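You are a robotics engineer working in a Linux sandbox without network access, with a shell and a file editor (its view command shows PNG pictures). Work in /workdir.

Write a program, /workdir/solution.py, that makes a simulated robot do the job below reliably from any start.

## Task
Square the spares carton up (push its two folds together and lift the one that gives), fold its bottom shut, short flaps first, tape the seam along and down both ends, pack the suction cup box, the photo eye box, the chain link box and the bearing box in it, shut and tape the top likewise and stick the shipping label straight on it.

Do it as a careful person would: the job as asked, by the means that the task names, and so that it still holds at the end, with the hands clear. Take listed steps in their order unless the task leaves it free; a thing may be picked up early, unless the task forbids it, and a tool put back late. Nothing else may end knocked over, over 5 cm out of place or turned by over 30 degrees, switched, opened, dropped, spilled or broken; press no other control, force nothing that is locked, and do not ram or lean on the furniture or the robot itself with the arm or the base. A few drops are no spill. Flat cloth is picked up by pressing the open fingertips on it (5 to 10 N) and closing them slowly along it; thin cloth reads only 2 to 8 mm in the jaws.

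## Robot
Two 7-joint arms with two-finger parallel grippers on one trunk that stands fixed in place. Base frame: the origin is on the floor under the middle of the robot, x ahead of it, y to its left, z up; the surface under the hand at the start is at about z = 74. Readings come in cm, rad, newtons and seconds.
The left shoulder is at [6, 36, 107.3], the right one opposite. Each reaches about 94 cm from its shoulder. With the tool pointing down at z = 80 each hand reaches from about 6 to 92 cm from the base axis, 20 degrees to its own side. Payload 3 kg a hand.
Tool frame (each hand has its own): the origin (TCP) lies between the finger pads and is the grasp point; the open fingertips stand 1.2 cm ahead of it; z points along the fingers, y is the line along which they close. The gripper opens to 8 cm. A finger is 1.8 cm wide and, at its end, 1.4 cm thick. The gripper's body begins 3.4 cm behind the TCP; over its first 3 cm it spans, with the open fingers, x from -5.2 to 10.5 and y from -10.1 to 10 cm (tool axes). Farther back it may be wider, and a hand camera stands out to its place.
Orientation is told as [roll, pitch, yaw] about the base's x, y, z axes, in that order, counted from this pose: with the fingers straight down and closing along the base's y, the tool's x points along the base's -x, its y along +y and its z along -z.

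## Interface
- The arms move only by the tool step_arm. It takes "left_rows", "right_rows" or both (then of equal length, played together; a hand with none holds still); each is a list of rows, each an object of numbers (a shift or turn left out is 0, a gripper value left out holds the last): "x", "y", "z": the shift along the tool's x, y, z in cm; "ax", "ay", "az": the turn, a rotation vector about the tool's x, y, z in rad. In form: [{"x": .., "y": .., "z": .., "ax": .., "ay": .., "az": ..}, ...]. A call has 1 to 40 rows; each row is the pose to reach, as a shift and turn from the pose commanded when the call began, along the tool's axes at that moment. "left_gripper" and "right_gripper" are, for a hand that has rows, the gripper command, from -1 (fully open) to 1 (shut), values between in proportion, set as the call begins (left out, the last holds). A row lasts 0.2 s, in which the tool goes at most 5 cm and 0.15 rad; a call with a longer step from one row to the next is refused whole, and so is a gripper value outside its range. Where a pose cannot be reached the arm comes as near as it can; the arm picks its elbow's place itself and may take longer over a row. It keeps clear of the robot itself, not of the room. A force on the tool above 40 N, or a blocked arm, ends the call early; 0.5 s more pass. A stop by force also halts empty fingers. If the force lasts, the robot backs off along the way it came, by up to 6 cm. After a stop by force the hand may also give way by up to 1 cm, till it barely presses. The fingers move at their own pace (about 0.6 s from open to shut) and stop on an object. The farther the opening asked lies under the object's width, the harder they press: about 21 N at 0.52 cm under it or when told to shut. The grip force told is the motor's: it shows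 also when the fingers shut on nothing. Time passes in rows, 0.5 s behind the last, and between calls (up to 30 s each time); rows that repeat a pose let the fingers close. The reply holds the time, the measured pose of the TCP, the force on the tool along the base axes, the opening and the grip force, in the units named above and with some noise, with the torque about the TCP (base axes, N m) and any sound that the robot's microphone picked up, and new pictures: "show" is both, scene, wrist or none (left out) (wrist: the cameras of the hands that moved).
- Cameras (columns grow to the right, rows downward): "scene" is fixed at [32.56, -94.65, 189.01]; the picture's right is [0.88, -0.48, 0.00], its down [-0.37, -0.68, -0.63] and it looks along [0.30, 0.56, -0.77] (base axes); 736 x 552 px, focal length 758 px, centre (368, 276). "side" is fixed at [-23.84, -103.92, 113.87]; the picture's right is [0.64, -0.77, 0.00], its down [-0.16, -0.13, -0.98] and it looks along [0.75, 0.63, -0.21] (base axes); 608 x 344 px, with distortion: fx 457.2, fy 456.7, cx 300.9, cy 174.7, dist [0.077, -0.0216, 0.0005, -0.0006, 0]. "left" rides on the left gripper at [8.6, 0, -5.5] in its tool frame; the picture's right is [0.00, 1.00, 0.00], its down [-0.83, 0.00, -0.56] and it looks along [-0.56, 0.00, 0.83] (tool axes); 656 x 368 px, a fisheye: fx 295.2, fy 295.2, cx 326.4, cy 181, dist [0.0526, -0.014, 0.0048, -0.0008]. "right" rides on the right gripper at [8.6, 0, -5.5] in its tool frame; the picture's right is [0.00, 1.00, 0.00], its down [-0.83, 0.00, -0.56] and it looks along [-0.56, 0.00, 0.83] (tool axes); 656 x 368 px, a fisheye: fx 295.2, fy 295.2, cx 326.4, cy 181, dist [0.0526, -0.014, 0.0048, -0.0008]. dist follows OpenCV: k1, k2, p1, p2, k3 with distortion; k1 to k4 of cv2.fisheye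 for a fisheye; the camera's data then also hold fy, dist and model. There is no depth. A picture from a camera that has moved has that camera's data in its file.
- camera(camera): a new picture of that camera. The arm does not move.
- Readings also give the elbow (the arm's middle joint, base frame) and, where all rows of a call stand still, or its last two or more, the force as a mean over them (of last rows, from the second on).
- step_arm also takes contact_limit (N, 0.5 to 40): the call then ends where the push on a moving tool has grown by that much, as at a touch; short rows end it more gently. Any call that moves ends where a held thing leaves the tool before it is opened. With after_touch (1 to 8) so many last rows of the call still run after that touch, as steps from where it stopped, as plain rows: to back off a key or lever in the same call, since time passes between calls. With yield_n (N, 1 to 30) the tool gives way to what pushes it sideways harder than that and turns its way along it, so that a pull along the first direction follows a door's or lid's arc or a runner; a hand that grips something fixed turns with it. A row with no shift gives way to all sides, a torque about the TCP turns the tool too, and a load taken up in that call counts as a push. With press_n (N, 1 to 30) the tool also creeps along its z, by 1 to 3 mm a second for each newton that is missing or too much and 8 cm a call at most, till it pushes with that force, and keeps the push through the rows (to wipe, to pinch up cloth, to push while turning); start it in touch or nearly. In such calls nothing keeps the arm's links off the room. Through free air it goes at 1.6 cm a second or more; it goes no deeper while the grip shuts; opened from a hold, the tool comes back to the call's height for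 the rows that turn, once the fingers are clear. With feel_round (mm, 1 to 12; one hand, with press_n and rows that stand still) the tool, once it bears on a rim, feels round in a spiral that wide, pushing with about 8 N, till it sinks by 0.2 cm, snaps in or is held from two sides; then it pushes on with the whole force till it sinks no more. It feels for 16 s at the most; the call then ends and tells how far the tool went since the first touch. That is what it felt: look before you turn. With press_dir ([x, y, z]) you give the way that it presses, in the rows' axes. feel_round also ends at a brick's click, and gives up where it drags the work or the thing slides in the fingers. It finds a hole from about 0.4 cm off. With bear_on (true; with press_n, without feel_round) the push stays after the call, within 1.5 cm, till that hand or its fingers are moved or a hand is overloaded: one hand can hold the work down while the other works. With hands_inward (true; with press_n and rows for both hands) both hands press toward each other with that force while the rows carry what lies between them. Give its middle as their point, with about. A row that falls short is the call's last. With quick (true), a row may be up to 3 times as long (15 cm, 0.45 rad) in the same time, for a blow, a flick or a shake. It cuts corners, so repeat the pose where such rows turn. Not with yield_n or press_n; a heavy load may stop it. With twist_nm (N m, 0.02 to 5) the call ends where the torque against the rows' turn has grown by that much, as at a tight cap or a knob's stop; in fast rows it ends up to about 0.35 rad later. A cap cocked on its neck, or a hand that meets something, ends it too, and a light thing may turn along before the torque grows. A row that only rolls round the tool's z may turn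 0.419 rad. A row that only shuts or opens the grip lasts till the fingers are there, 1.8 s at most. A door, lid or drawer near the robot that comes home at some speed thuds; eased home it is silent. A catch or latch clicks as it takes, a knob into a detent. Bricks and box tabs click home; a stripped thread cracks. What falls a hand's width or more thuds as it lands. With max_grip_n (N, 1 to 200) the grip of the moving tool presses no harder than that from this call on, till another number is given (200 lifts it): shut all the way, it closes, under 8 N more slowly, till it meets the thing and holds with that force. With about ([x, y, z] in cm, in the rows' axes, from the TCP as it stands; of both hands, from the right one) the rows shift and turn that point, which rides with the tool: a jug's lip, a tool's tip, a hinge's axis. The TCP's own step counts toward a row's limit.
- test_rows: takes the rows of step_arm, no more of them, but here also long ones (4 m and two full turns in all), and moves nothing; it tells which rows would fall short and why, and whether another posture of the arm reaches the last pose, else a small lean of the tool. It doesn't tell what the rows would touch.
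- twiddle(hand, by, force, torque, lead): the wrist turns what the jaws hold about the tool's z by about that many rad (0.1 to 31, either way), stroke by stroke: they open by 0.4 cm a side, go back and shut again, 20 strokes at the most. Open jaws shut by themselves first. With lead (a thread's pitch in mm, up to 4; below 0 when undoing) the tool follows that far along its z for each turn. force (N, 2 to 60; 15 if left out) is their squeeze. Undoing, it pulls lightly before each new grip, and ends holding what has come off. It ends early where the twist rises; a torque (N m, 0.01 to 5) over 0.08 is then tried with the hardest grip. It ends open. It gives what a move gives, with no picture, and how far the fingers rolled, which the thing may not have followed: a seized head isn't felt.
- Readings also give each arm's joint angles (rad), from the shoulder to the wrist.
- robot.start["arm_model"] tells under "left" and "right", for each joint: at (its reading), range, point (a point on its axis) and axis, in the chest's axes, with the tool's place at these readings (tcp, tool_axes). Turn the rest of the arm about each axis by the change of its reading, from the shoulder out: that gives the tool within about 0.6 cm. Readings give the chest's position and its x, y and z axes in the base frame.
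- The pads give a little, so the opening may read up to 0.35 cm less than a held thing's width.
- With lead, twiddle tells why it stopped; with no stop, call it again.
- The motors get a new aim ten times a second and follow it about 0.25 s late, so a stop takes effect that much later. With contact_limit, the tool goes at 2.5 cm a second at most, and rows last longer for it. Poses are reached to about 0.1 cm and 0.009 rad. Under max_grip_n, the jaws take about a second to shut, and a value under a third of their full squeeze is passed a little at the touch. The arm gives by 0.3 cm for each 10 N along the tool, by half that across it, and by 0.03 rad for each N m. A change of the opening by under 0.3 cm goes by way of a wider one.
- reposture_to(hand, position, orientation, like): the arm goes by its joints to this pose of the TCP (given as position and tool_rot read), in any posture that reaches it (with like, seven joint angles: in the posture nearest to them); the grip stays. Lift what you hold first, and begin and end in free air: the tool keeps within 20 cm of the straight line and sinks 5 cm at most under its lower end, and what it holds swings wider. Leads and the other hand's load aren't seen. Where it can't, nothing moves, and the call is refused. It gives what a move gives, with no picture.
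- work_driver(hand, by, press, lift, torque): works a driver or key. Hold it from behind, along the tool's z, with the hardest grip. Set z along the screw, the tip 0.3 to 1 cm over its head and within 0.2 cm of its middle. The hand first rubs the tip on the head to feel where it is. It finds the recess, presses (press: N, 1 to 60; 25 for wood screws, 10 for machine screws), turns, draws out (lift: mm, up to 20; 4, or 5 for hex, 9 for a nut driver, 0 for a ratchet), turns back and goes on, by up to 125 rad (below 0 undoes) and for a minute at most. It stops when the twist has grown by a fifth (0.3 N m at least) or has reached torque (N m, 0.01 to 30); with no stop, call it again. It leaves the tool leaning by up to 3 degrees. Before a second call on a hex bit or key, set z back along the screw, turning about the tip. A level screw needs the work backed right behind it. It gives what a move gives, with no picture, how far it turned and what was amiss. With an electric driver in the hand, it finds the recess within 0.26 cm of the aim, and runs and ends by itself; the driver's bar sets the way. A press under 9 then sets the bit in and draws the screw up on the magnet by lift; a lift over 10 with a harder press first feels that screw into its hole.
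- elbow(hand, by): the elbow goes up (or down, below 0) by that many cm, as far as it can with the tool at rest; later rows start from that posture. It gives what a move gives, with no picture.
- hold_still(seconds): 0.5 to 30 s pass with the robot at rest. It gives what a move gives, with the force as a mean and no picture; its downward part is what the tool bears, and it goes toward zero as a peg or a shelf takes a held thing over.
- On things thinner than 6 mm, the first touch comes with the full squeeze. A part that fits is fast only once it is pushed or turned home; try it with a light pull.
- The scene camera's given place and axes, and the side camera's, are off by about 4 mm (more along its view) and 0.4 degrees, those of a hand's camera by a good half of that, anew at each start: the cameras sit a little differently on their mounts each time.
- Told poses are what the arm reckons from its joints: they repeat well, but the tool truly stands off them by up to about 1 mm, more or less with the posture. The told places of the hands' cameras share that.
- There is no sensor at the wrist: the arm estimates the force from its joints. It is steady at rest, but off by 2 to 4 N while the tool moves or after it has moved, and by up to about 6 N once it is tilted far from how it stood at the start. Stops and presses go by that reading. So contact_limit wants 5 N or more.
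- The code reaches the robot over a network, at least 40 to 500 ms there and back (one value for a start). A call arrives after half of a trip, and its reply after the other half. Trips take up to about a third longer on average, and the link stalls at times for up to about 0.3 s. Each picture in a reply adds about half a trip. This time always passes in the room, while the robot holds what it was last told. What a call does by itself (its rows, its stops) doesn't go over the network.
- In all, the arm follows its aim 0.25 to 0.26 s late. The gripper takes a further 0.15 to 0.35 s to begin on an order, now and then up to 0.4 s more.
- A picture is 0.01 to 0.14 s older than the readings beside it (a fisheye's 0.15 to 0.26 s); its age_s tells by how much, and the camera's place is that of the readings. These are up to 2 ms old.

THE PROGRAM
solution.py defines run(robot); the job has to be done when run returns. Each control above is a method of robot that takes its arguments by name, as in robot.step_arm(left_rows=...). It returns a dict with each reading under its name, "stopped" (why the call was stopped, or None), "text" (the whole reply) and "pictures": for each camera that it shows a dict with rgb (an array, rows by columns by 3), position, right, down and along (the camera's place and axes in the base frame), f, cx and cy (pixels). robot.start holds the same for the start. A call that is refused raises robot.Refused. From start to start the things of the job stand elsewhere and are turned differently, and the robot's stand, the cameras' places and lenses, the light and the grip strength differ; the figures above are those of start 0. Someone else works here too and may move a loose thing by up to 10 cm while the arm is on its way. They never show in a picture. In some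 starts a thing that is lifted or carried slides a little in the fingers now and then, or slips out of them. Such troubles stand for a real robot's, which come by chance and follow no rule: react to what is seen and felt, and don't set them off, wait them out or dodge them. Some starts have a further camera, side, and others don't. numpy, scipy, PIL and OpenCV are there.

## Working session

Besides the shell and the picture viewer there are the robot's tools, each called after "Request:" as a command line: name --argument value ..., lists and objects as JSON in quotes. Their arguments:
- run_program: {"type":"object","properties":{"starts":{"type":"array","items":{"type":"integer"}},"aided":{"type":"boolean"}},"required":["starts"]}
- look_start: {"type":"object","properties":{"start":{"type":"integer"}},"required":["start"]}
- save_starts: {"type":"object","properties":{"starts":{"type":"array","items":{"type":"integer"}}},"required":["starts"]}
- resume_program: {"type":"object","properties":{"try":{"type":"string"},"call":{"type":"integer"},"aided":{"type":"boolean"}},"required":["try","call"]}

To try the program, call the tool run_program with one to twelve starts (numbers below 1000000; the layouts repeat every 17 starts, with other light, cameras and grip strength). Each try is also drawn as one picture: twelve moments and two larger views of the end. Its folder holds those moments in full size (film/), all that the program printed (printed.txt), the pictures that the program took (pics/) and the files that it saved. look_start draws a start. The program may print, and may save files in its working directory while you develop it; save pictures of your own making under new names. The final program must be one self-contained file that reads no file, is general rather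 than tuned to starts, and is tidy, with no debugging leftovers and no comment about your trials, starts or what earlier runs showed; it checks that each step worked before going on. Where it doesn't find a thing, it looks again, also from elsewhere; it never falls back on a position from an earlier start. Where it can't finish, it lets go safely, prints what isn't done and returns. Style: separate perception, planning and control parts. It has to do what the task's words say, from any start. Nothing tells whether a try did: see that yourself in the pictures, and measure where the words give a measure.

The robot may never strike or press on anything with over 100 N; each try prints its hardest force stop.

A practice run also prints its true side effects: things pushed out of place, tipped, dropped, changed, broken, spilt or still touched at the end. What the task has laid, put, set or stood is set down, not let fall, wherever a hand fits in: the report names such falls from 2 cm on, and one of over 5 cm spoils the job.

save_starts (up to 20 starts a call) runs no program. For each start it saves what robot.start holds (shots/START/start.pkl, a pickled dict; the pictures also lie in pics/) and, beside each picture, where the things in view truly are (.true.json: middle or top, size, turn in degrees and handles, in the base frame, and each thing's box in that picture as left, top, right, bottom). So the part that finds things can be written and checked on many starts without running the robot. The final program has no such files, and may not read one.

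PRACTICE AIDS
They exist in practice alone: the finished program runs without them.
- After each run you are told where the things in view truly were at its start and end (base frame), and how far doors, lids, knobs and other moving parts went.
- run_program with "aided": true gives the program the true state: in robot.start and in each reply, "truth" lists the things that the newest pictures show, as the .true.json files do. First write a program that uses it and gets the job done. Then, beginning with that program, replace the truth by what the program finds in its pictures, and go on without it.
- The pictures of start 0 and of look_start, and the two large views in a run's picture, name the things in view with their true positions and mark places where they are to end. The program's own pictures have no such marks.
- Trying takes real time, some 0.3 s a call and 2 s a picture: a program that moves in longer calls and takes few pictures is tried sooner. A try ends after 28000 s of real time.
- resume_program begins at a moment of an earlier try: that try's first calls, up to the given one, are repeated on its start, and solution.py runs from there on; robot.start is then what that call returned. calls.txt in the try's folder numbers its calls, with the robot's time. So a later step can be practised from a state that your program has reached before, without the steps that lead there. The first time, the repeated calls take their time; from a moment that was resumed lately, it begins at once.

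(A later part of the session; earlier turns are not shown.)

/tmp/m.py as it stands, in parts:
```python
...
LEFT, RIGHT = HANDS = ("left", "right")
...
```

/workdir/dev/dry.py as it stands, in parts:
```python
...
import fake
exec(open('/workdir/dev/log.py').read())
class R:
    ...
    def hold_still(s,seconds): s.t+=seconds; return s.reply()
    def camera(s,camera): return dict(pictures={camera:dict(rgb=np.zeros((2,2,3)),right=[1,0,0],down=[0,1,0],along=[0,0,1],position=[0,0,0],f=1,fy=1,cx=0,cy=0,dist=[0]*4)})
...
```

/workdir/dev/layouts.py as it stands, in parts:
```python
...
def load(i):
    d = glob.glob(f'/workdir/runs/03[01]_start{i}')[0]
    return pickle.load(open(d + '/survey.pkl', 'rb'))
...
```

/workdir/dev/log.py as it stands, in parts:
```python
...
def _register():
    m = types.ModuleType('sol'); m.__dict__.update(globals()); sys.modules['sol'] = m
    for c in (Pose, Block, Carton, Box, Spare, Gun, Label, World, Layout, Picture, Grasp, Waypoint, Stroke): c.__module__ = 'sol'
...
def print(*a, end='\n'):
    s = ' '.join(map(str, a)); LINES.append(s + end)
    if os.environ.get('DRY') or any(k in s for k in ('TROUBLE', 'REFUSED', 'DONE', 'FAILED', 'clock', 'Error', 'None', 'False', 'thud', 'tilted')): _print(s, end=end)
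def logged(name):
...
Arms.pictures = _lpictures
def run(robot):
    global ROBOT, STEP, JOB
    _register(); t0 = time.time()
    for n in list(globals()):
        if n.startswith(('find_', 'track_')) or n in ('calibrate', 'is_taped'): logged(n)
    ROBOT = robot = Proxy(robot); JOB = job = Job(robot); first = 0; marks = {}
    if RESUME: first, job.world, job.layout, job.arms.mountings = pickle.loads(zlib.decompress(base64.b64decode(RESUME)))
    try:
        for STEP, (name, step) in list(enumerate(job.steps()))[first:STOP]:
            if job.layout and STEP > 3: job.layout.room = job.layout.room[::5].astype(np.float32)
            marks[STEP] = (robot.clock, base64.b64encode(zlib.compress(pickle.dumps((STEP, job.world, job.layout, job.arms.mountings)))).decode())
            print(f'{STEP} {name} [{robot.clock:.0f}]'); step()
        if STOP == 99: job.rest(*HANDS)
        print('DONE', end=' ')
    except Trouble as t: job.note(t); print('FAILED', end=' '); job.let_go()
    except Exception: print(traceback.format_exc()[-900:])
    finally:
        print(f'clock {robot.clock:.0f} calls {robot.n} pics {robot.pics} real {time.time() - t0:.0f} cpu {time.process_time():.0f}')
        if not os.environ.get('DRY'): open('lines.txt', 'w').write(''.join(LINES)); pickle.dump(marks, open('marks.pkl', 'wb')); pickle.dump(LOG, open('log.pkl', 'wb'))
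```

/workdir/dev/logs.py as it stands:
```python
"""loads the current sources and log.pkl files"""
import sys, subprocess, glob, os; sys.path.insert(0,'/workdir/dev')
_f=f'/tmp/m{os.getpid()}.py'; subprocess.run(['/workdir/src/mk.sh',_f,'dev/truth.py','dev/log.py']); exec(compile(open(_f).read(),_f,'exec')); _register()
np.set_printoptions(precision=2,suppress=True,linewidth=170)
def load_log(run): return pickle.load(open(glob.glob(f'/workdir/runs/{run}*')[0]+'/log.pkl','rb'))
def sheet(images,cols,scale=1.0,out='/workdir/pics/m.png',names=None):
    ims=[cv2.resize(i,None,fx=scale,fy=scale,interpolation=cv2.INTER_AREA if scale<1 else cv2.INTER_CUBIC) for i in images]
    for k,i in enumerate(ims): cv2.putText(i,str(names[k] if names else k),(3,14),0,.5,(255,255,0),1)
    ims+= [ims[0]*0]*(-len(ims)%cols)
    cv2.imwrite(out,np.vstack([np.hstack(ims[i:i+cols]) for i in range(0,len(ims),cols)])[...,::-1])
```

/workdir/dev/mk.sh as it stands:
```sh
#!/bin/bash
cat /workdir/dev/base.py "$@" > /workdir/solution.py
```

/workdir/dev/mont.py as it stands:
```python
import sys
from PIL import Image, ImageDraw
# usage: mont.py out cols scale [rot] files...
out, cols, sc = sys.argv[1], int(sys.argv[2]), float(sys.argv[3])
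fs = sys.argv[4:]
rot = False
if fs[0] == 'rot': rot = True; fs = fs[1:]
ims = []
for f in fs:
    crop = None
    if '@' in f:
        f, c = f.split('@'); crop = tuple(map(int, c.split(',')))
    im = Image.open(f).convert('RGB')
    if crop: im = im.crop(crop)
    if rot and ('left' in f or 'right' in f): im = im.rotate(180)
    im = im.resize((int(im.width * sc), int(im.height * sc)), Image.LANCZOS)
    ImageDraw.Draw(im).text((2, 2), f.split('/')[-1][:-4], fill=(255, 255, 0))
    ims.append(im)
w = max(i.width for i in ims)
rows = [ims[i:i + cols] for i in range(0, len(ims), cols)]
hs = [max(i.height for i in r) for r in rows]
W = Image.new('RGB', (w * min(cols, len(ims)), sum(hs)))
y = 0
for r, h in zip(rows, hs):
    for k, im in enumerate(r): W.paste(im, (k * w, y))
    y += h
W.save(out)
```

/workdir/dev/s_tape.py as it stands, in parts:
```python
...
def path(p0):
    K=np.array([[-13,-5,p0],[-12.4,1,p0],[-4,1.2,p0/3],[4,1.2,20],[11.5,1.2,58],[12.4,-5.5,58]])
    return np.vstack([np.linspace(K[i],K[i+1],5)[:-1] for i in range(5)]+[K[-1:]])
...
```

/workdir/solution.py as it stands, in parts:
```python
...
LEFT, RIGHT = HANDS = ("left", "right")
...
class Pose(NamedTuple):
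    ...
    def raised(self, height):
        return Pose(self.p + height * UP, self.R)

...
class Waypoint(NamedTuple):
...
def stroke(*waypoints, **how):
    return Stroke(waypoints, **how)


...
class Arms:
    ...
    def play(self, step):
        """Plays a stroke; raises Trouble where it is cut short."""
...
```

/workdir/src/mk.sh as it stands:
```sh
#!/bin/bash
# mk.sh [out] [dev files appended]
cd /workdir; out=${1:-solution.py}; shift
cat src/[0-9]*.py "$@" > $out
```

Request:
run_program --starts '[7,14,2,9]' --aided true

```text
start 7: the program ran to its end; ended at 1507 s after 760 calls; force stops 1, the hardest at 40 N; side effects: none; picture: runs/049_start7/film.png
truly, at the start (base frame, cm): spares carton middle [72.5, -34.5, 74.2], turned -90.0 degrees; suction cup box middle [75.5, -6.7, 75.8], turned -112.0 degrees; spares carton inside top [68.0, -34.5, 81.8], turned -90.0 degrees; photo eye box middle [80.5, 4.3, 75.5], turned -114.0 degrees; chain link box middle [73.2, -16.8, 75.3], turned -27.0 degrees; bearing box middle [88.1, -19.8, 75.7], turned 85.0 degrees; shipping label middle [86.5, -9.0, 81.5], turned -90.0 degrees; spares carton front bottom flap middle [63.6, -34.5, 74.2], turned to 0.0 degrees (shut 90.0, open 0.0); spares carton left bottom flap middle [64.0, -31.0, 74.8], turned to 0.0 degrees (shut 90.0, open 0.0); spares carton back bottom flap middle [63.6, -49.5, 75.1], turned to 0.0 degrees (shut 90.0, open 0.0); spares carton right bottom flap middle [64.0, -53.0, 74.4], turned to -0.0 degrees (shut 90.0, open 0.0); spares carton left wall middle [72.5, -31.0, 74.8], turned to 2.0 degrees (shut 90.0, open 0.0); spares carton back wall middle [72.5, -49.5, 75.1], turned to 178.0 degrees (shut 90.0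, open 0.0); spares carton right wall middle [72.5, -53.0, 74.4], turned to 2.0 degrees (shut 90.0, open 0.0)
truly, at the end (base frame, cm): spares carton middle [73.1, -12.3, 79.2], turned -60.0 degrees; suction cup box middle [69.1, -14.5, 76.1], turned -150.0 degrees; spares carton inside top [66.4, -16.1, 74.8], turned -60.0 degrees; photo eye box middle [68.8, -14.6, 79.4], turned -150.0 degrees; chain link box middle [61.9, -18.6, 75.6], turned 119.0 degrees; bearing box middle [62.1, -18.5, 78.6], turned -150.0 degrees; shipping label middle [86.5, -9.0, 81.5], turned -90.0 degrees; spares carton front top flap middle [69.8, -14.2, 84.3], turned to 90.2 degrees (shut 90.0, open 0.0); spares carton left top flap middle [62.8, -9.7, 83.9], turned to 89.9 degrees (shut 90.0, open 0.0); spares carton back top flap middle [63.1, -18.0, 84.3], turned to 90.2 degrees (shut 90.0, open 0.0); spares carton right top flap middle [70.1, -22.5, 83.9], turned to 89.9 degrees (shut 90.0, open 0.0); spares carton left wall middle [60.9, -6.4, 79.2], turned to 89.9 degrees (shut 90.0, open 0.0); spares carton back wall middle [59.7, -19.9, 79.2], turned to 90.1 degrees (shut 90.0, open 0.0); spares carton left bottom flap middle [62.8, -9.7, 74.5], turned to 89.7 degrees (shut 90.0, open 0.0); spares carton right wall middle [71.9, -25.8, 79.2], turned to 89.9 degrees (shut 90.0, open 0.0); spares carton front bottom flap middle [69.8, -14.2, 74.2], turned to 90.0 degrees (shut 90.0, open 0.0)
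truly, parts that move: spares carton front bottom flap turns from 90 (shut) to 0 (open) degrees: 0 at the start, -1.4 to 90.3 on the way, 90 at the end; spares carton left bottom flap turns from 90 (shut) to 0 (open) degrees: 0 at the start, -4.7 to 122.9 on the way, 89.7 at the end; spares carton back bottom flap turns from 90 (shut) to 0 (open) degrees: 0 at the start, -10 to 90.5 on the way, 90 at the end; spares carton right bottom flap turns from 90 (shut) to 0 (open) degrees: -0 at the start, -5.1 to 123.9 on the way, 89.7 at the end; spares carton left wall turns from 90 (shut) to 0 (open) degrees: 2 at the start, 2 to 135 on the way, 89.9 at the end; spares carton back wall turns from 90 (shut) to 0 (open) degrees: 178 at the start, 45 to 178 on the way, 90.1 at the end; spares carton right wall turns from 90 (shut) to 0 (open) degrees: 2 at the start, 2 to 135 on the way, 89.9 at the end; spares carton back top flap turns from 90 (shut) to 0 (open) degrees: 0 at the start, -138.9 to 90.3 on the way, 90.2 at the end
  [121] TROUBLE the left hand did not meet what it was to press on < slide:1616 perform:1453 play:1324 [77.  4. 76.] [ 54. -56. 110.]
  [251] REFUSED reposture_to left it found no way there; nothing moved
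  [254] REFUSED reposture_to left it found no way there; nothing moved
  [256] REFUSED reposture_to left it found no way there; nothing moved
  [1101] TROUBLE stopped in row 9 (left hand): the force on the tool changed by as much as was asked; the commanded pose now lies on the row's line, as far a < put_in:1646 perform:1453 play:1319 send:1344 [ 63. -11.  79.] [ 54. -56. 110.]
  [1498] TROUBLE stopped in row 3 (left hand): the force on the tool passed its limit at 40 N (the readings are from after the stop); the commanded pose is n < run:1885 stick_label:1733 perform:1453 play:1319 [70. -9. 90.] [ 67. -31. 110.]
FAILED clock 1507 calls 760 pics 96 real 1722 cpu 31

start 14: the program ran to its end; ended at 1273 s after 735 calls; force stops 1, the hardest at 45 N; side effects: none; picture: runs/049_start14/film.png
truly, at the start (base frame, cm): spares carton middle [69.1, -33.9, 74.2], turned -76.0 degrees; suction cup box middle [72.3, 6.8, 75.8], turned 14.0 degrees; spares carton inside top [64.8, -35.0, 81.8], turned -76.0 degrees; photo eye box middle [66.6, -3.7, 75.5], turned -66.0 degrees; chain link box middle [65.8, 14.9, 75.3], turned 3.0 degrees; bearing box middle [68.0, -14.0, 75.7], turned -126.0 degrees; shipping label middle [77.9, -5.8, 81.5], turned -94.0 degrees; label feeder middle [80.5, -6.0, 77.7], turned -94.0 degrees; spares carton left bottom flap middle [60.0, -32.6, 74.8], turned to 0.0 degrees (shut 90.0, open 0.0); spares carton front bottom flap middle [60.5, -36.1, 74.2], turned to 0.0 degrees (shut 90.0, open 0.0); spares carton left wall middle [68.2, -30.5, 74.8], turned to 2.0 degrees (shut 90.0, open 0.0); spares carton back bottom flap middle [64.2, -50.6, 75.1], turned to 0.0 degrees (shut 90.0, open 0.0); spares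 carton right bottom flap middle [65.5, -53.9, 74.4], turned to -0.0 degrees (shut 90.0, open 0.0); spares carton back wall middle [72.8, -48.4, 75.1], turned to 178.0 degrees (shut 90.0, open 0.0); spares carton left top flap middle [76.4, -28.4, 74.8], turned to 0.0 degrees (shut 90.0, open 0.0)
truly, at the end (base frame, cm): spares carton middle [73.5, -12.9, 79.2], turned -61.0 degrees; suction cup box middle [69.5, -15.1, 76.1], turned 30.0 degrees; spares carton inside top [66.8, -16.6, 74.8], turned -61.0 degrees; photo eye box middle [69.3, -15.3, 79.4], turned 29.0 degrees; chain link box middle [62.5, -19.2, 75.6], turned 119.0 degrees; bearing box middle [62.5, -19.0, 78.6], turned -61.0 degrees; shipping label middle [77.9, -5.8, 81.5], turned -94.0 degrees; spares carton left top flap middle [63.3, -10.2, 83.9], turned to 90.0 degrees (shut 90.0, open 0.0); spares carton front top flap middle [70.2, -14.8, 84.3], turned to 90.3 degrees (shut 90.0, open 0.0); spares carton back top flap middle [63.5, -18.6, 84.3], turned to 90.2 degrees (shut 90.0, open 0.0); spares carton left wall middle [61.4, -6.9, 79.2], turned to 89.8 degrees (shut 90.0, open 0.0); spares carton right top flap middle [70.4, -23.1, 83.9], turned to 90.0 degrees (shut 90.0, open 0.0); spares carton back wall middle [60.1, -20.4, 79.2], turned to 90.2 degrees (shut 90.0, open 0.0); spares carton left bottom flap middle [63.3, -10.2, 74.5], turned to 89.7 degrees (shut 90.0, open 0.0); label feeder middle [80.5, -6.0, 77.7], turned -94.0 degrees; spares carton front bottom flap middle [70.2, -14.8, 74.2], turned to 90.0 degrees (shut 90.0, open 0.0)
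truly, parts that move: spares carton left bottom flap turns from 90 (shut) to 0 (open) degrees: 0 at the start, -5.3 to 122.5 on the way, 89.7 at the end; spares carton front bottom flap turns from 90 (shut) to 0 (open) degrees: 0 at the start, -1.4 to 90.3 on the way, 90 at the end; spares carton left wall turns from 90 (shut) to 0 (open) degrees: 2 at the start, 2 to 135 on the way, 89.8 at the end; spares carton back bottom flap turns from 90 (shut) to 0 (open) degrees: 0 at the start, -9.6 to 90.3 on the way, 90 at the end; spares carton right bottom flap turns from 90 (shut) to 0 (open) degrees: -0 at the start, -4.7 to 123.3 on the way, 89.7 at the end; spares carton back wall turns from 90 (shut) to 0 (open) degrees: 178 at the start, 45 to 178 on the way, 90.2 at the end; spares carton left top flap turns from 90 (shut) to 0 (open) degrees: 0 at the start, -5 to 119.8 on the way, 90 at the end; spares carton right wall turns from 90 (shut) to 0 (open) degrees: 2 at the start, 2 to 135 on the way, 89.8 at the end
  [184] REFUSED reposture_to left it found no way there; nothing moved
  [186] REFUSED reposture_to left it found no way there; nothing moved
  [188] REFUSED reposture_to left it found no way there; nothing moved
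  [786] TROUBLE stopped in row 2 (left hand): the force on the tool changed by as much as was asked; the commanded pose now lies on the row's line, as far a < put_in:1641 take:1583 perform:1453 play:1319 [66. 29. 78.] [ 54. -56. 110.]
  [798] find_packed ph None
  [1042] REFUSED reposture_to left it found no way there; nothing moved
  [1044] REFUSED reposture_to left it found no way there; nothing moved
  [1046] REFUSED reposture_to left it found no way there; nothing moved
  [1265] TROUBLE stopped in row 6 (left hand): the force on the tool passed its limit at 45 N (the readings are from after the stop); the commanded pose is n < run:1885 stick_label:1733 perform:1453 play:1319 [67. -5. 87.] [ 66. -31. 110.]
FAILED clock 1273 calls 735 pics 92 real 1524 cpu 45

start 2: the program ran to its end; ended at 1246 s after 745 calls; force stops 0; side effects: none; picture: runs/049_start2/film.png
truly, at the start (base frame, cm): spares carton middle [73.5, -22.5, 74.2], turned -78.0 degrees; suction cup box middle [62.0, -3.5, 75.8], turned -5.0 degrees; spares carton inside top [69.1, -23.4, 81.8], turned -78.0 degrees; photo eye box middle [69.1, 6.0, 75.5], turned -162.0 degrees; chain link box middle [78.8, -4.2, 75.3], turned -15.0 degrees; bearing box middle [83.1, 5.0, 75.7], turned -12.0 degrees; shipping label middle [90.8, -9.4, 81.5], turned -88.0 degrees; spares carton back bottom flap middle [67.9, -39.0, 75.1], turned to 0.0 degrees (shut 90.0, open 0.0); spares carton front bottom flap middle [64.8, -24.4, 74.2], turned to 0.0 degrees (shut 90.0, open 0.0); spares carton right bottom flap middle [69.0, -42.4, 74.4], turned to -0.0 degrees (shut 90.0, open 0.0); spares carton left bottom flap middle [64.5, -20.8, 74.8], turned to 0.0 degrees (shut 90.0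, open 0.0); spares carton back wall middle [76.6, -37.2, 75.1], turned to 178.0 degrees (shut 90.0, open 0.0); spares carton right wall middle [77.3, -40.6, 74.4], turned to 2.0 degrees (shut 90.0, open 0.0); spares carton left wall middle [72.8, -19.1, 74.8], turned to 2.0 degrees (shut 90.0, open 0.0); spares carton back top flap middle [85.3, -35.3, 75.1], turned to 0.0 degrees (shut 90.0, open 0.0); spares carton front top flap middle [82.2, -20.7, 74.2], turned to 0.0 degrees (shut 90.0, open 0.0)
truly, at the end (base frame, cm): spares carton middle [73.2, -11.9, 79.2], turned -60.0 degrees; suction cup box middle [69.1, -14.2, 76.2], turned 30.0 degrees; spares carton inside top [66.6, -15.8, 74.8], turned -60.0 degrees; photo eye box middle [69.1, -14.3, 79.4], turned -150.0 degrees; chain link box middle [62.4, -18.2, 75.6], turned 120.0 degrees; bearing box middle [62.3, -18.1, 78.6], turned 30.0 degrees; shipping label middle [90.8, -9.4, 81.5], turned -88.0 degrees; spares carton back top flap middle [61.8, -18.5, 87.4], turned to 35.6 degrees (shut 90.0, open 0.0); spares carton right top flap middle [70.2, -22.1, 84.1], turned to 87.2 degrees (shut 90.0, open 0.0); spares carton left top flap middle [62.8, -9.4, 84.1], turned to 87.0 degrees (shut 90.0, open 0.0); spares carton front top flap middle [70.6, -13.4, 86.7], turned to 51.6 degrees (shut 90.0, open 0.0); spares carton right wall middle [72.1, -25.5, 79.2], turned to 90.1 degrees (shut 90.0, open 0.0); spares carton left wall middle [61.0, -6.1, 79.2], turned to 90.1 degrees (shut 90.0, open 0.0); spares carton back wall middle [59.9, -19.6, 79.2], turned to 89.9 degrees (shut 90.0, open 0.0); spares carton right bottom flap middle [70.2, -22.1, 74.5], turned to 89.7 degrees (shut 90.0, open 0.0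); spares carton left bottom flap middle [62.9, -9.4, 74.5], turned to 89.7 degrees (shut 90.0, open 0.0)
truly, parts that move: spares carton back bottom flap turns from 90 (shut) to 0 (open) degrees: 0 at the start, -9.6 to 90.3 on the way, 90 at the end; spares carton front bottom flap turns from 90 (shut) to 0 (open) degrees: 0 at the start, -1.3 to 90.3 on the way, 90 at the end; spares carton right bottom flap turns from 90 (shut) to 0 (open) degrees: -0 at the start, -5.3 to 123.3 on the way, 89.7 at the end; spares carton left bottom flap turns from 90 (shut) to 0 (open) degrees: 0 at the start, -4.8 to 124.3 on the way, 89.7 at the end; spares carton back wall turns from 90 (shut) to 0 (open) degrees: 178 at the start, 45 to 178 on the way, 89.9 at the end; spares carton right wall turns from 90 (shut) to 0 (open) degrees: 2 at the start, 2 to 135 on the way, 90.1 at the end; spares carton left wall turns from 90 (shut) to 0 (open) degrees: 2 at the start, 2 to 135 on the way, 90.1 at the end; spares carton back top flap turns from 90 (shut) to 0 (open) degrees: 0 at the start, -137.2 to 90.3 on the way, 35.6 at the end
  [190] REFUSED reposture_to left it found no way there; nothing moved
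  [192] REFUSED reposture_to left it found no way there; nothing moved
  [194] REFUSED reposture_to left it found no way there; nothing moved
  [814] TROUBLE stopped in row 9 (left hand): the held thing left the tool; the commanded pose is now the measured one < put_in:1643 play:1319 send:1344 [71. 24. 92.] [ 54. -56. 110.]
  [829] find_packed ch None
  [1216] is_taped False
  [1235] heard thud
  [1235] TROUBLE stopped (right hand): the held thing left the tool; the commanded pose is now the measured one < tape:1666 use_gun:1681 go:1436 travel:1377 [ 54.  -7. 110.] [ 73. -59. 116.]
  [1245] is_taped False
Traceback (most recent call last):
  File "solution.py", line 1885, in run
    print(f'{STEP} {name} [{robot.clock:.0f}]'); step()
                                                 ~~~~^^
  File "solution.py", line 1665, in tape
    self.perform(self.close_in(lambda: taking_gun(self.world.gun), self.look_at_gun))
                 ~~~~~~~~~~~~~^^^^^^^^^^^^^^^^^^^^^^^^^^^^^^^^^^^^^^^^^^^^^^^^^^^^^^
  File "solution.py", line 1457, in close_in
    routine = plan()
  File "solution.py", line 1665, in <lambda>
    self.perform(self.close_in(lambda: taking_gun(self.world.gun), self.look_at_gun))
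                                       ~~~~~~~~~~^^^^^^^^^^^^^^^^
  File "solution.py", line 763, in taking_gun
    tool = gun.pose @ GUN_GRIP
           ^^^^^^^^
AttributeError: 'NoneType' object has no attribute 'pose'

clock 1245 calls 745 pics 96 real 1504 cpu 30

start 9: the program ran to its end; ended at 502 s after 359 calls; force stops 0; side effects: none; picture: runs/049_start9/film.png
truly, at the start (base frame, cm): spares carton middle [67.6, -17.3, 74.2], turned -64.0 degrees; suction cup box middle [68.4, 23.1, 75.8], turned 84.0 degrees; spares carton inside top [63.6, -19.3, 81.8], turned -64.0 degrees; photo eye box middle [61.5, 21.6, 75.5], turned 85.0 degrees; chain link box middle [71.0, 8.3, 75.3], turned 150.0 degrees; bearing box middle [77.5, 23.3, 75.7], turned 38.0 degrees; shipping label middle [89.0, 14.4, 81.5], turned -87.0 degrees; spares carton back bottom flap middle [66.2, -34.7, 75.1], turned to 0.0 degrees (shut 90.0, open 0.0); spares carton front bottom flap middle [59.6, -21.2, 74.2], turned to 0.0 degrees (shut 90.0, open 0.0); spares carton right bottom flap middle [68.1, -37.6, 74.4], turned to -0.0 degrees (shut 90.0, open 0.0); spares carton left bottom flap middle [58.4, -17.9, 74.8], turned to 0.0 degrees (shut 90.0, open 0.0); spares carton back wall middle [74.2, -30.8, 75.1], turned to 178.0 degrees (shut 90.0, open 0.0); spares carton right wall middle [75.8, -33.9, 74.4], turned to 2.0 degrees (shut 90.0, open 0.0); spares carton left wall middle [66.1, -14.1, 74.8], turned to 2.0 degrees (shut 90.0, open 0.0); spares carton back top flap middle [82.2, -26.8, 75.1], turned to 0.0 degrees (shut 90.0, open 0.0); spares carton right top flap middle [83.4, -30.2, 74.4], turned to -0.0 degrees (shut 90.0, open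 0.0)
truly, at the end (base frame, cm): spares carton middle [59.4, -19.9, 86.6], turned -60.0 degrees; suction cup box middle [68.4, 23.1, 75.8], turned 84.0 degrees; spares carton inside top [66.1, -16.0, 91.1], turned -60.0 degrees; photo eye box middle [61.5, 21.6, 75.5], turned 85.0 degrees; chain link box middle [60.9, 31.0, 75.3], turned -180.0 degrees; bearing box middle [79.0, 31.0, 75.7], turned 0.0 degrees; shipping label middle [89.0, 14.4, 81.5], turned -87.0 degrees; spares carton front bottom flap middle [62.0, -18.4, 94.2], turned to 49.8 degrees (shut 90.0, open 0.0); spares carton right bottom flap middle [69.8, -22.4, 91.5], turned to 86.9 degrees (shut 90.0, open 0.0); spares carton left bottom flap middle [62.4, -9.6, 91.5], turned to 86.9 degrees (shut 90.0, open 0.0); spares carton back bottom flap middle [70.2, -13.6, 94.2], turned to 50.1 degrees (shut 90.0, open 0.0); spares carton right wall middle [71.7, -25.7, 86.6], turned to 89.9 degrees (shut 90.0, open 0.0); spares carton left wall middle [60.5, -6.3, 86.6], turned to 89.9 degrees (shut 90.0, open 0.0); spares carton back wall middle [72.7, -12.2, 86.6], turned to 90.1 degrees (shut 90.0, open 0.0); spares carton right top flap middle [71.7, -25.7, 78.2], turned to 0.8 degrees (shut 90.0, open 0.0); spares carton left top flap middle [60.5, -6.3, 78.2], turned to -1.3 degrees (shut 90.0, open 0.0)
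truly, parts that move: spares carton back bottom flap turns from 90 (shut) to 0 (open) degrees: 0 at the start, -9.7 to 90 on the way, 50.1 at the end; spares carton front bottom flap turns from 90 (shut) to 0 (open) degrees: 0 at the start, -1.3 to 89.2 on the way, 49.8 at the end; spares carton right bottom flap turns from 90 (shut) to 0 (open) degrees: -0 at the start, -4.9 to 124.1 on the way, 86.9 at the end; spares carton left bottom flap turns from 90 (shut) to 0 (open) degrees: 0 at the start, -4.9 to 121.4 on the way, 86.9 at the end; spares carton back wall turns from 90 (shut) to 0 (open) degrees: 178 at the start, 45 to 178 on the way, 90.1 at the end; spares carton right wall turns from 90 (shut) to 0 (open) degrees: 2 at the start, 2 to 135 on the way, 89.9 at the end; spares carton left wall turns from 90 (shut) to 0 (open) degrees: 2 at the start, 2 to 135 on the way, 89.9 at the end; spares carton back top flap turns from 90 (shut) to 0 (open) degrees: 0 at the start, -0.2 to 1.8 on the way, 1.4 at the end
  [116] REFUSED reposture_to left it found no way there; nothing moved
  [118] REFUSED reposture_to left it found no way there; nothing moved
  [119] REFUSED reposture_to left it found no way there; nothing moved
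  [140] REFUSED reposture_to left it found no way there; nothing moved
  [141] REFUSED reposture_to left it found no way there; nothing moved
  [143] REFUSED reposture_to left it found no way there; nothing moved
  [164] REFUSED reposture_to left it found no way there; nothing moved
  [166] REFUSED reposture_to left it found no way there; nothing moved
  [168] REFUSED reposture_to left it found no way there; nothing moved
  [416] heard thud
  [416] TROUBLE stopped in row 14 (right hand): the held thing left the tool; the commanded pose is now the measured one < tape:1665 perform:1453 play:1319 send:1344 [ 54.  -8. 117.] [ 72. -51.  96.]
  [427] is_taped False
  [441] TROUBLE stopped in row 2 (right hand): the force on the tool changed by as much as was asked; the commanded pose now lies on the row's line, as far  < tape:1665 perform:1453 play:1319 send:1344 [ 54.  -8. 117.] [ 70. -66.  79.]
  [453] is_taped False
  [463] TROUBLE stopped in row 2 (right hand): the force on the tool changed by as much as was asked; the commanded pose now lies on the row's line, as far  < tape:1665 perform:1453 play:1319 send:1344 [ 54.  -8. 117.] [ 70. -66.  79.]
  [475] is_taped False
  [485] TROUBLE stopped in row 2 (right hand): the force on the tool changed by as much as was asked; the commanded pose now lies on the row's line, as far  < tape:1665 perform:1453 play:1319 send:1344 [ 54.  -8. 117.] [ 70. -66.  80.]
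  [497] is_taped False
  [497] TROUBLE the tape does not cover the seam and both its ends < run:1885 tape:1674 [ 54.  -8. 117.] [ 67. -31. 117.]
FAILED clock 502 calls 359 pics 56 real 453 cpu 15
```

```bash
cd /workdir
tail -12 runs/049_start9/lines.txt | cut -c1-120; grep -n "gun" runs/049_start{2,7,14}/lines.txt | cut -c1-170; cat > /tmp/t.py <<'E'
exec(open('/workdir/dev/logs.py').read())
ims=[]
for run in ('049_start9','049_start2'):
    L=[l for l in load_log(run) if l[1]=='pictures']
    for st,n,a,kw,o in L:
        for p in a[0]:
            if (run[-1]=='9' and 400<p.clock<445) or (run[-1]=='2' and (p.clock>1200 or 800<p.clock<850)):
                g=[{k:v for k,v in t.items() if k not in ('box','name')} for t in p.truth if ('gun' if st in(4,11) else 'chain') in t['name']]
                print(len(ims),run,p.clock,p.hand,g); ims.append(p.rgb[::-1,::-1])
sheet(ims,4,.5)
E
python3 /tmp/t.py
```

```text
  [453] find_carton C(66.1,-16.0,30) k90 f50,87,50,87
  [453] is_taped False
  [459] find_gun G(77.1,-66.4,76.7,-20)
  [463] TROUBLE stopped in row 2 (right hand): the force on the tool changed by as much as was asked; the commanded pose
  [475] find_carton C(66.1,-16.0,30) k90 f50,87,50,87
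  [475] is_taped False
  [481] find_gun G(77.1,-66.4,76.7,-20)
  [485] TROUBLE stopped in row 2 (right hand): the force on the tool changed by as much as was asked; the commanded pose
  [497] find_carton C(66.1,-16.0,30) k90 f50,87,50,87
  [497] is_taped False
  [497] TROUBLE the tape does not cover the seam and both its ends < run:1885 tape:1674 [ 54.  -8. 117.] [ 67. -31. 117.
FAILED clock 502 calls 359 pics 56 real 453 cpu 15
runs/049_start2/lines.txt:26:  [442] find_gun G(77.3,-66.0,76.9,15)
runs/049_start2/lines.txt:27:   gun in hand (array([-0.09,  0.01,  0.38]), np.float64(0.3), array([-9.34, -1.77, -0.14]))
runs/049_start2/lines.txt:28:  [464] find_held_gun (-7.2,-1.7,0.0,-0)
runs/049_start2/lines.txt:60:  [1056] find_gun G(77.4,-65.9,76.9,15)
runs/049_start2/lines.txt:61:   gun in hand (array([-0.14,  0.02,  0.49]), np.float64(0.1), array([-9.42, -1.74, -0.14]))
runs/049_start2/lines.txt:62:  [1079] find_held_gun (-7.2,-1.7,0.0,-0)
runs/049_start2/lines.txt:68:  [1220] find_gun G(77.4,-65.8,76.9,15)
runs/049_start2/lines.txt:70:  [1235] TROUBLE stopped (right hand): the held thing left the tool; the commanded pose is now the measured one < tape:1666 use_gun:1681 go:1
runs/049_start2/lines.txt:78:    self.perform(self.close_in(lambda: taking_gun(self.world.gun), self.look_at_gun))
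runs/049_start2/lines.txt:83:    self.perform(self.close_in(lambda: taking_gun(self.world.gun), self.look_at_gun))
runs/049_start2/lines.txt:85:  File "solution.py", line 763, in taking_gun
runs/049_start2/lines.txt:86:    tool = gun.pose @ GUN_GRIP
runs/049_start7/lines.txt:35:  [657] find_gun G(75.4,-75.6,76.9,10)
runs/049_start7/lines.txt:36:   gun in hand (array([0.04, 0.03, 0.18]), np.float64(-0.7), array([-9.36, -1.61, -0.1 ]))
runs/049_start7/lines.txt:37:  [682] find_held_gun (-7.2,-1.7,0.0,-0)
runs/049_start7/lines.txt:66:  [1305] find_gun G(75.5,-75.6,76.9,10)
runs/049_start7/lines.txt:67:   gun in hand (array([0.08, 0.08, 0.17]), np.float64(-0.1), array([-9.35, -1.66, -0.06]))
runs/049_start7/lines.txt:68:  [1329] find_held_gun (-7.2,-1.7,0.0,-0)
runs/049_start14/lines.txt:24:  [439] find_gun G(83.8,-64.1,76.9,7)
runs/049_start14/lines.txt:25:   gun in hand (array([0.02, 0.04, 0.28]), np.float64(-0.0), array([-9.39, -1.72, -0.27]))
runs/049_start14/lines.txt:26:  [463] find_held_gun (-7.2,-1.7,0.0,-0)
runs/049_start14/lines.txt:61:  [1081] find_gun G(83.9,-64.0,76.9,7)
runs/049_start14/lines.txt:62:   gun in hand (array([-0.19,  0.06, -0.05]), np.float64(-0.1), array([-9.5 , -1.65,  0.04]))
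runs/049_start14/lines.txt:63:  [1105] find_held_gun (-7.2,-1.7,0.0,-0)
```

View /workdir/pics/m.png

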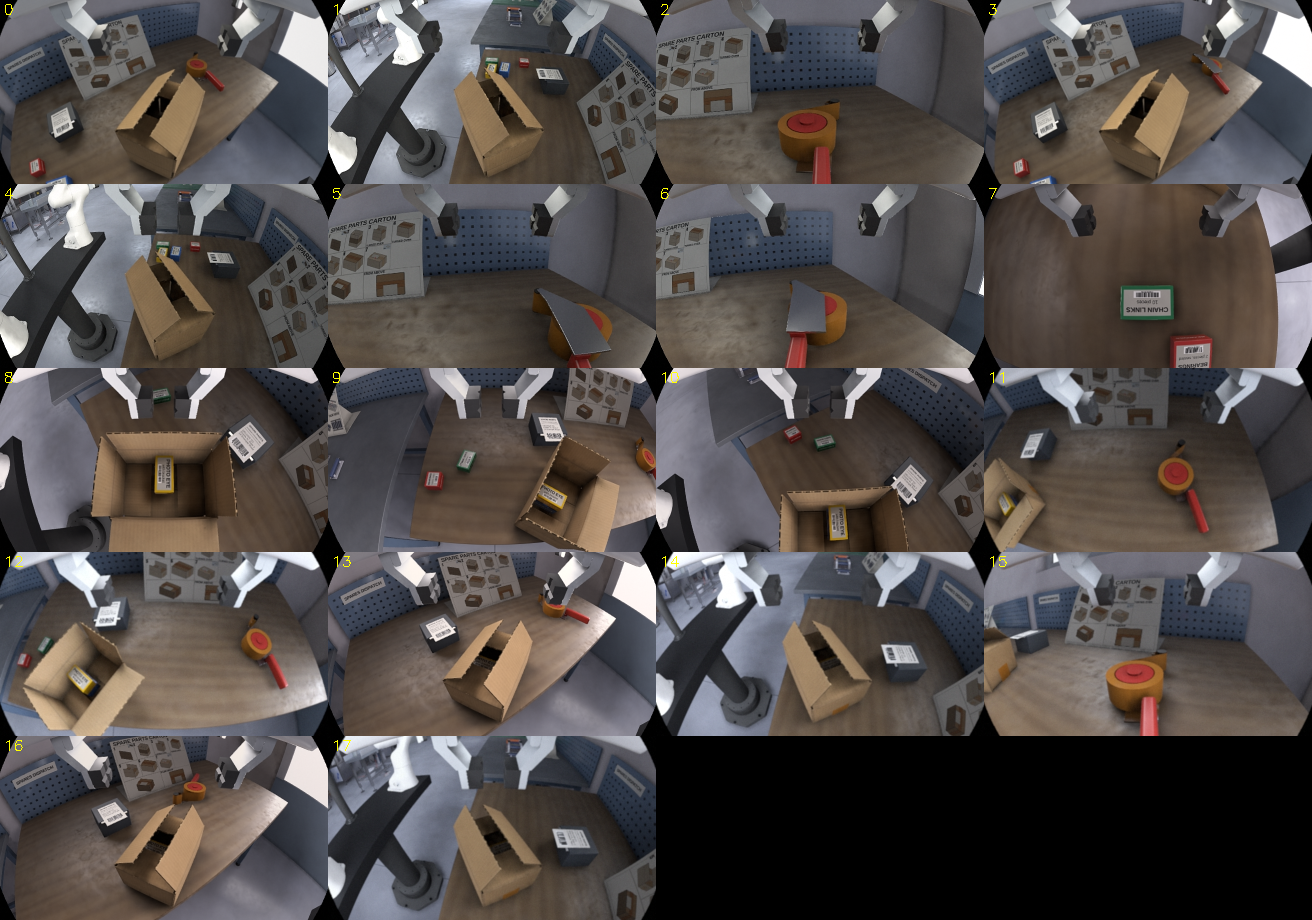

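```bash
cd /workdir; echo "print=_print" >> dev/logs.py; sed -n '26,36p;58,72p' runs/049_start2/lines.txt | cut -c1-130; grep -h "felt\|heard" runs/049_start{7,14}/lines.txt | tr -d '\n'; echo; python3 /tmp/t.py | grep -v '\[\]' | cut -c1-260; python3 dev/mont.py pics/m.png 2 .8 runs/049_start2/film/1[01]*; cat dev/gun.py
```

```text
  [442] find_gun G(77.3,-66.0,76.9,15)
   gun in hand (array([-0.09,  0.01,  0.38]), np.float64(0.3), array([-9.34, -1.77, -0.14]))
  [464] find_held_gun (-7.2,-1.7,0.0,-0)
  [490] felt 6 [ 2.19 -5.05 -4.6 ]
  [511] felt 8 [1.75 2.67 6.68]
  [530] heard snap
  [550] felt 9 [-4.31  8.56 -3.02]
  [594] find_carton C(66.1,-16.0,30) k90 f90,90,90,90
  [594] is_taped True
5 turning the carton over [594]
  [637] find_carton C(66.1,-15.0,4) k91 f1,-1,1,1
  [1051] find_carton C(66.3,-15.8,30) k90 f48,87,34,87
11 taping the top [1051]
  [1056] find_gun G(77.4,-65.9,76.9,15)
   gun in hand (array([-0.14,  0.02,  0.49]), np.float64(0.1), array([-9.42, -1.74, -0.14]))
  [1079] find_held_gun (-7.2,-1.7,0.0,-0)
  [1105] felt 6 [ 4.85 -3.92 -2.61]
  [1127] felt 9 [-0.74  0.85  9.35]
  [1170] felt 10 [-1.08 12.12 -1.84]
  [1216] find_carton C(66.5,-15.8,30) k90 f52,87,36,87
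  [1216] is_taped False
  [1220] find_gun G(77.4,-65.8,76.9,15)
  [1235] heard thud
  [1235] TROUBLE stopped (right hand): the held thing left the tool; the commanded pose is now the measured one < tape:1666 use_gu
  [1245] find_carton C(66.5,-15.8,30) k90 f52,87,36,87
  [1245] is_taped False
  [713] felt 6 [ 4.56 -4.1  -9.3 ]  [736] felt 7 [ 0.86 -0.03  3.93]  [780] felt 8 [ -4.77   4.83 -10.3 ]  [799] heard snap  [1361] felt 6 [ 4.91 -4.73 -7.91]  [1384] felt 7 [ 0.23  0.42 -0.05]  [1434] felt 11 [ -4.65   7.71 -10.32]  [1438] heard snap  [1454] heard snap  [491] felt 6 [ 8.36 -3.72 -2.57]  [512] felt 8 [3.36 0.63 4.58]  [555] felt 10 [ 1.94  9.83 -2.02]  [573] heard snap  [1133] felt 7 [ 7.27 -5.06 -2.07]  [1155] felt 9 [2.66 0.07 8.71]  [1201] felt 11 [ 1.91  9.84 -2.32]  [1219] heard snap
0 049_start9 400.3 left [{'centre': [60.9, 31.0, 75.3], 'size': [7.0, 4.5, 2.6], 'yaw': -180.0, 'tilt': 0, 'foot_top_z': [74.0, 76.6]}]
1 049_start9 400.3 right [{'centre': [60.9, 31.0, 75.3], 'size': [7.0, 4.5, 2.6], 'yaw': -180.0, 'tilt': 0, 'foot_top_z': [74.0, 76.6]}]
2 049_start9 405.9 right [{'centre': [85.7, -52.7, 76.9], 'size': [30.7, 12.5, 5.8], 'yaw': -12.0, 'tilt': 0, 'foot_top_z': [74.0, 79.8], 'handles': [[76.2, -52.4, 76.9]]}]
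5 049_start9 433.0 right [{'centre': [77.1, -66.5, 76.7], 'size': [30.7, 12.5, 5.8], 'yaw': -19.0, 'tilt': 176, 'foot_top_z': [72.7, 80.8], 'handles': [[68.8, -61.8, 76.1]]}]
6 049_start9 436.6 right [{'centre': [77.1, -66.5, 76.7], 'size': [30.7, 12.5, 5.8], 'yaw': -19.0, 'tilt': 176, 'foot_top_z': [72.7, 80.8], 'handles': [[68.8, -61.8, 76.1]]}]
7 049_start2 802.8 left [{'centre': [79.0, 23.6, 75.3], 'size': [7.0, 4.5, 2.6], 'yaw': 0.0, 'tilt': 0, 'foot_top_z': [74.0, 76.6]}]
8 049_start2 828.6 left [{'centre': [80.9, 20.9, 75.3], 'size': [7.0, 4.5, 2.6], 'yaw': -17.0, 'tilt': 0, 'foot_top_z': [74.0, 76.6]}]
9 049_start2 833.0 left [{'centre': [80.9, 20.9, 75.3], 'size': [7.0, 4.5, 2.6], 'yaw': -17.0, 'tilt': 0, 'foot_top_z': [74.0, 76.6]}]
10 049_start2 837.5 left [{'centre': [80.9, 20.9, 75.3], 'size': [7.0, 4.5, 2.6], 'yaw': -17.0, 'tilt': 0, 'foot_top_z': [74.0, 76.6]}]
11 049_start2 846.2 right [{'centre': [80.9, 20.9, 75.3], 'size': [7.0, 4.5, 2.6], 'yaw': -17.0, 'tilt': 0, 'foot_top_z': [74.0, 76.6]}]
12 049_start2 849.9 right [{'centre': [80.9, 20.9, 75.3], 'size': [7.0, 4.5, 2.6], 'yaw': -17.0, 'tilt': 0, 'foot_top_z': [74.0, 76.6]}]
15 049_start2 1220.5 right [{'centre': [77.4, -65.8, 76.9], 'size': [30.7, 12.5, 5.8], 'yaw': 15.0, 'tilt': 0, 'foot_top_z': [74.0, 79.8], 'handles': [[68.8, -69.9, 76.9]]}]

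be=rad(37); RG=frame([np.sin(be),0,-np.cos(be)],[-1,0,0]); pg=np.array([-7.2,-1.7,0]); ROL=np.array([14.15,-5.05,0])
RH=frame([np.sin(rad(41)),0,-np.cos(rad(41))],[-1,0,0])
def gun(roller,T,p):
    p = rad(p); x=-np.array([0,0,np.cos(p)])-T*np.sin(p); G=frame(np.cross([0,0,1],T),x)
    return roller+G@(pg-ROL), G@RH
def gs(r):
    g = thing(r, 'red tape gun')
    return f"F{r['right_force']} M{r['right_moment']} g{r['right_finger_gap']} " + (f"G{g['centre']} y{g['yaw']} t{g['tilt']}" if g else '')
class Gun:
    def __init__(s, b, T, st): s.b, s.T, s.st = b, T, np.array(st, float); s.o = np.zeros(3)
    def pose(s, st): return gun(s.o + st[0] * s.T + [0, 0, st[1]], s.T, st[2])
    def to(s, *st, v=.6, w=4, **kw):
        st = np.array(st, float); d = st - s.st; n = int(np.ceil(max(1, np.hypot(d[0], d[1]) / v, abs(d[2]) / w)))
        r = sweep(s.b, lambda t: dict(right=s.pose(s.st + d * t)), n, **kw); s.st = st
        if r['stopped']:
            e = s.b.cmd['right'][0] - s.pose(st)[0]; s.st = st + [e @ s.T, e[2], 0]
        return r
    def rep(s, tag='', cam='left'):
        r = s.b.hold('right', 2); r['truth'] = s.b.r.camera(camera=cam)['truth']; print(tag, s.st.round(1), gs(r), [t for t in r['truth'] if 'tape' in t['name'] and 'gun' not in t['name']] or ''); return r
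    def true(s, r):
        g = thing(r, 'red tape gun')
        if not g: return ''
        p, R = s.b.pose('right'); d = np.array(g['centre']) - p
        e = np.array(g['centre']) - s.o; h = (np.array(g['handles'][0]) - s.o) if 'handles' in g else p - s.o
        k = np.array([-9.35, -1.75]) if 'handles' in g else pg[:2]
        a = np.arctan2((h - e) @ s.T, (h - e)[2]) - np.arctan2(-k[1], -k[0])
        ro = np.array([e @ s.T, e[2]]) + 14.15 * np.array([-np.sin(a), -np.cos(a)]) - 5.05 * np.array([-np.cos(a), np.sin(a)])
        return f"true{ro.round(1)} p{np.degrees(a):.0f}"
    def short(s, cam='scene'):
        r = s.b.hold('right', 2); f = np.array(r['right_mean force']); m = np.array(r['right_moment']) @ np.cross([0, 0, 1], s.T)
        print(s.st.round(1), f"Fs{f @ s.T:.1f} Fz{f[2]:.1f} M{m:.2f} g{r['right_finger_gap']} L{r['left_force']}", s.true(s.b.r.camera(camera=cam)) if cam else ''); return r
def sw(r, h='right'):
    k = 1 if h == 'right' else -1; q = r[h + '_joint angles']; S = np.array([6, -36., 107.3])
    R = Rz(q[0]) @ Ry(q[1]); p3 = S + R @ [0, 0, 31.6]; R = R @ Rz(q[2]); e = p3 + R @ [8.25, 0, 0]; R = R @ Ry(q[3]); w = e + R @ [-8.25, 0, 38.4]
    u = unit(w - S); up = unit(np.array([0, 0, 1.]) - u * u[2])
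    return f"sw{np.degrees(np.arctan2((e - S) @ np.cross(u, up), (e - S) @ up)):.0f} W{w.round(0)} {Q(r, h)}"
def lhold(o, A, s, lean, up):
    R = Rz(A) @ Rx(rad(-lean)) @ frame([0, 0, -1], [0, 1, 0])
    return o + Rz(A) @ [0, s, up] - R @ [.9, 0, 1.2], R
```

View /workdir/pics/m.png

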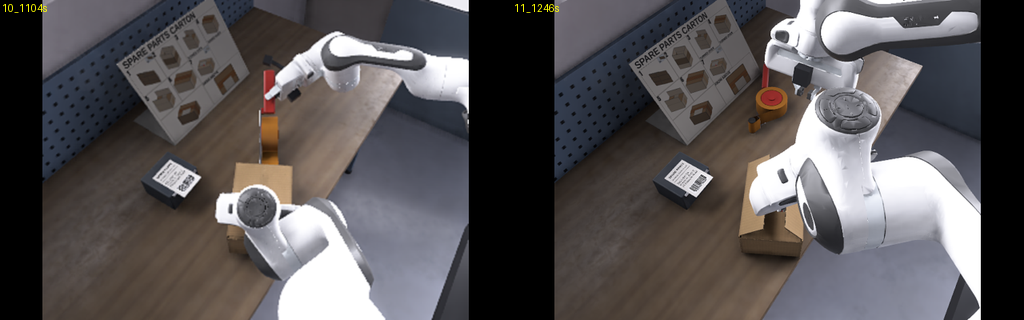

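```bash
cd /workdir; awk '$2>404 && $2<420' runs/049_start9/calls.txt; python3 - <<'E'
import sys; sys.path.insert(0,'dev'); from sub import *
sub('dev/log.py','''def run(robot):
    global ROBOT, STEP, JOB
    _register(); t0 = time.time()
''','''def dev_job(robot):
    global ROBOT, STEP, JOB
    _register(); STEP = 0
''')
sub('dev/log.py','''    try:
        for STEP, (name''','''    return job, first
def run(robot):
    global STEP
    t0 = time.time(); job, first = dev_job(robot); robot = ROBOT; marks = {}
    try:
        if 'experiment' in globals(): return experiment(job)
        for STEP, (name''')
sub('dev/log.py',"if os.environ.get('DRY') or any","if os.environ.get('DRY') or 'experiment' in globals() or RESUME or any")
E
cat > dev/mkx.py <<'E'
"""mkx.py [--aid] [--run R --step N] [--stop M] [files]: builds a dev solution.py; prints the call to resume from"""
import sys, argparse, pickle, glob, subprocess
p=argparse.ArgumentParser(); p.add_argument('--aid',action='store_true'); p.add_argument('--run'); p.add_argument('--step',type=int); p.add_argument('--stop',type=int,default=99); p.add_argument('files',nargs='*'); a=p.parse_args()
tail=f'\nSTOP = {a.stop}\n'
if a.run:
    d=glob.glob(f'/workdir/runs/{a.run}*')[0]; clock,state=pickle.load(open(d+'/marks.pkl','rb'))[a.step]; tail+=f'RESUME = "{state}"\n'
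    print(d.split('/')[-1],[l.strip() for l in open(d+'/calls.txt') if l[0].isdigit() and abs(float(l.split()[1])-clock)<.8])
open('/tmp/tail.py','w').write(tail)
subprocess.run(['/workdir/src/mk.sh','solution.py','dev/truth.py']+['dev/aid.py']*a.aid+['dev/log.py','/tmp/tail.py']+a.files)
E
cat > dev/x.py <<'E'
def gun_state(job, tag='', cam=RIGHT):
    r = ROBOT.hold_still(seconds=.5); T = [t for t in ROBOT.camera(camera=cam)['truth'] if 'gun' in t['name']] if cam else []
    print(tag, f"t{r['clock']:.0f}", r['right_position'], 'gap', r['right_finger_gap'], r['right_grasp_force'], r['right_force'], r['right_moment'], *[(t['centre'], t['yaw'], t['tilt']) for t in T])
def experiment(job):
    a = job.arms; a.readings = ROBOT.hold_still(seconds=.5); gun_state(job, cam='scene')
    for k in range(9):
        a.play(stroke(Waypoint(right=a.aims[RIGHT].raised(3)), speed=8)); gun_state(job, cam='scene')
E
python3 dev/mkx.py --aid dev/x.py
```

```text
271 404.8 s step_arm
272 405.9 s hold_still
273 405.9 s camera
274 406.7 s step_arm
275 408.5 s step_arm
276 410.4 s step_arm
277 412.6 s step_arm
278 415.8 s step_arm
279 417.1 s step_arm
280 418.9 s step_arm
281 419.9 s step_arm
```

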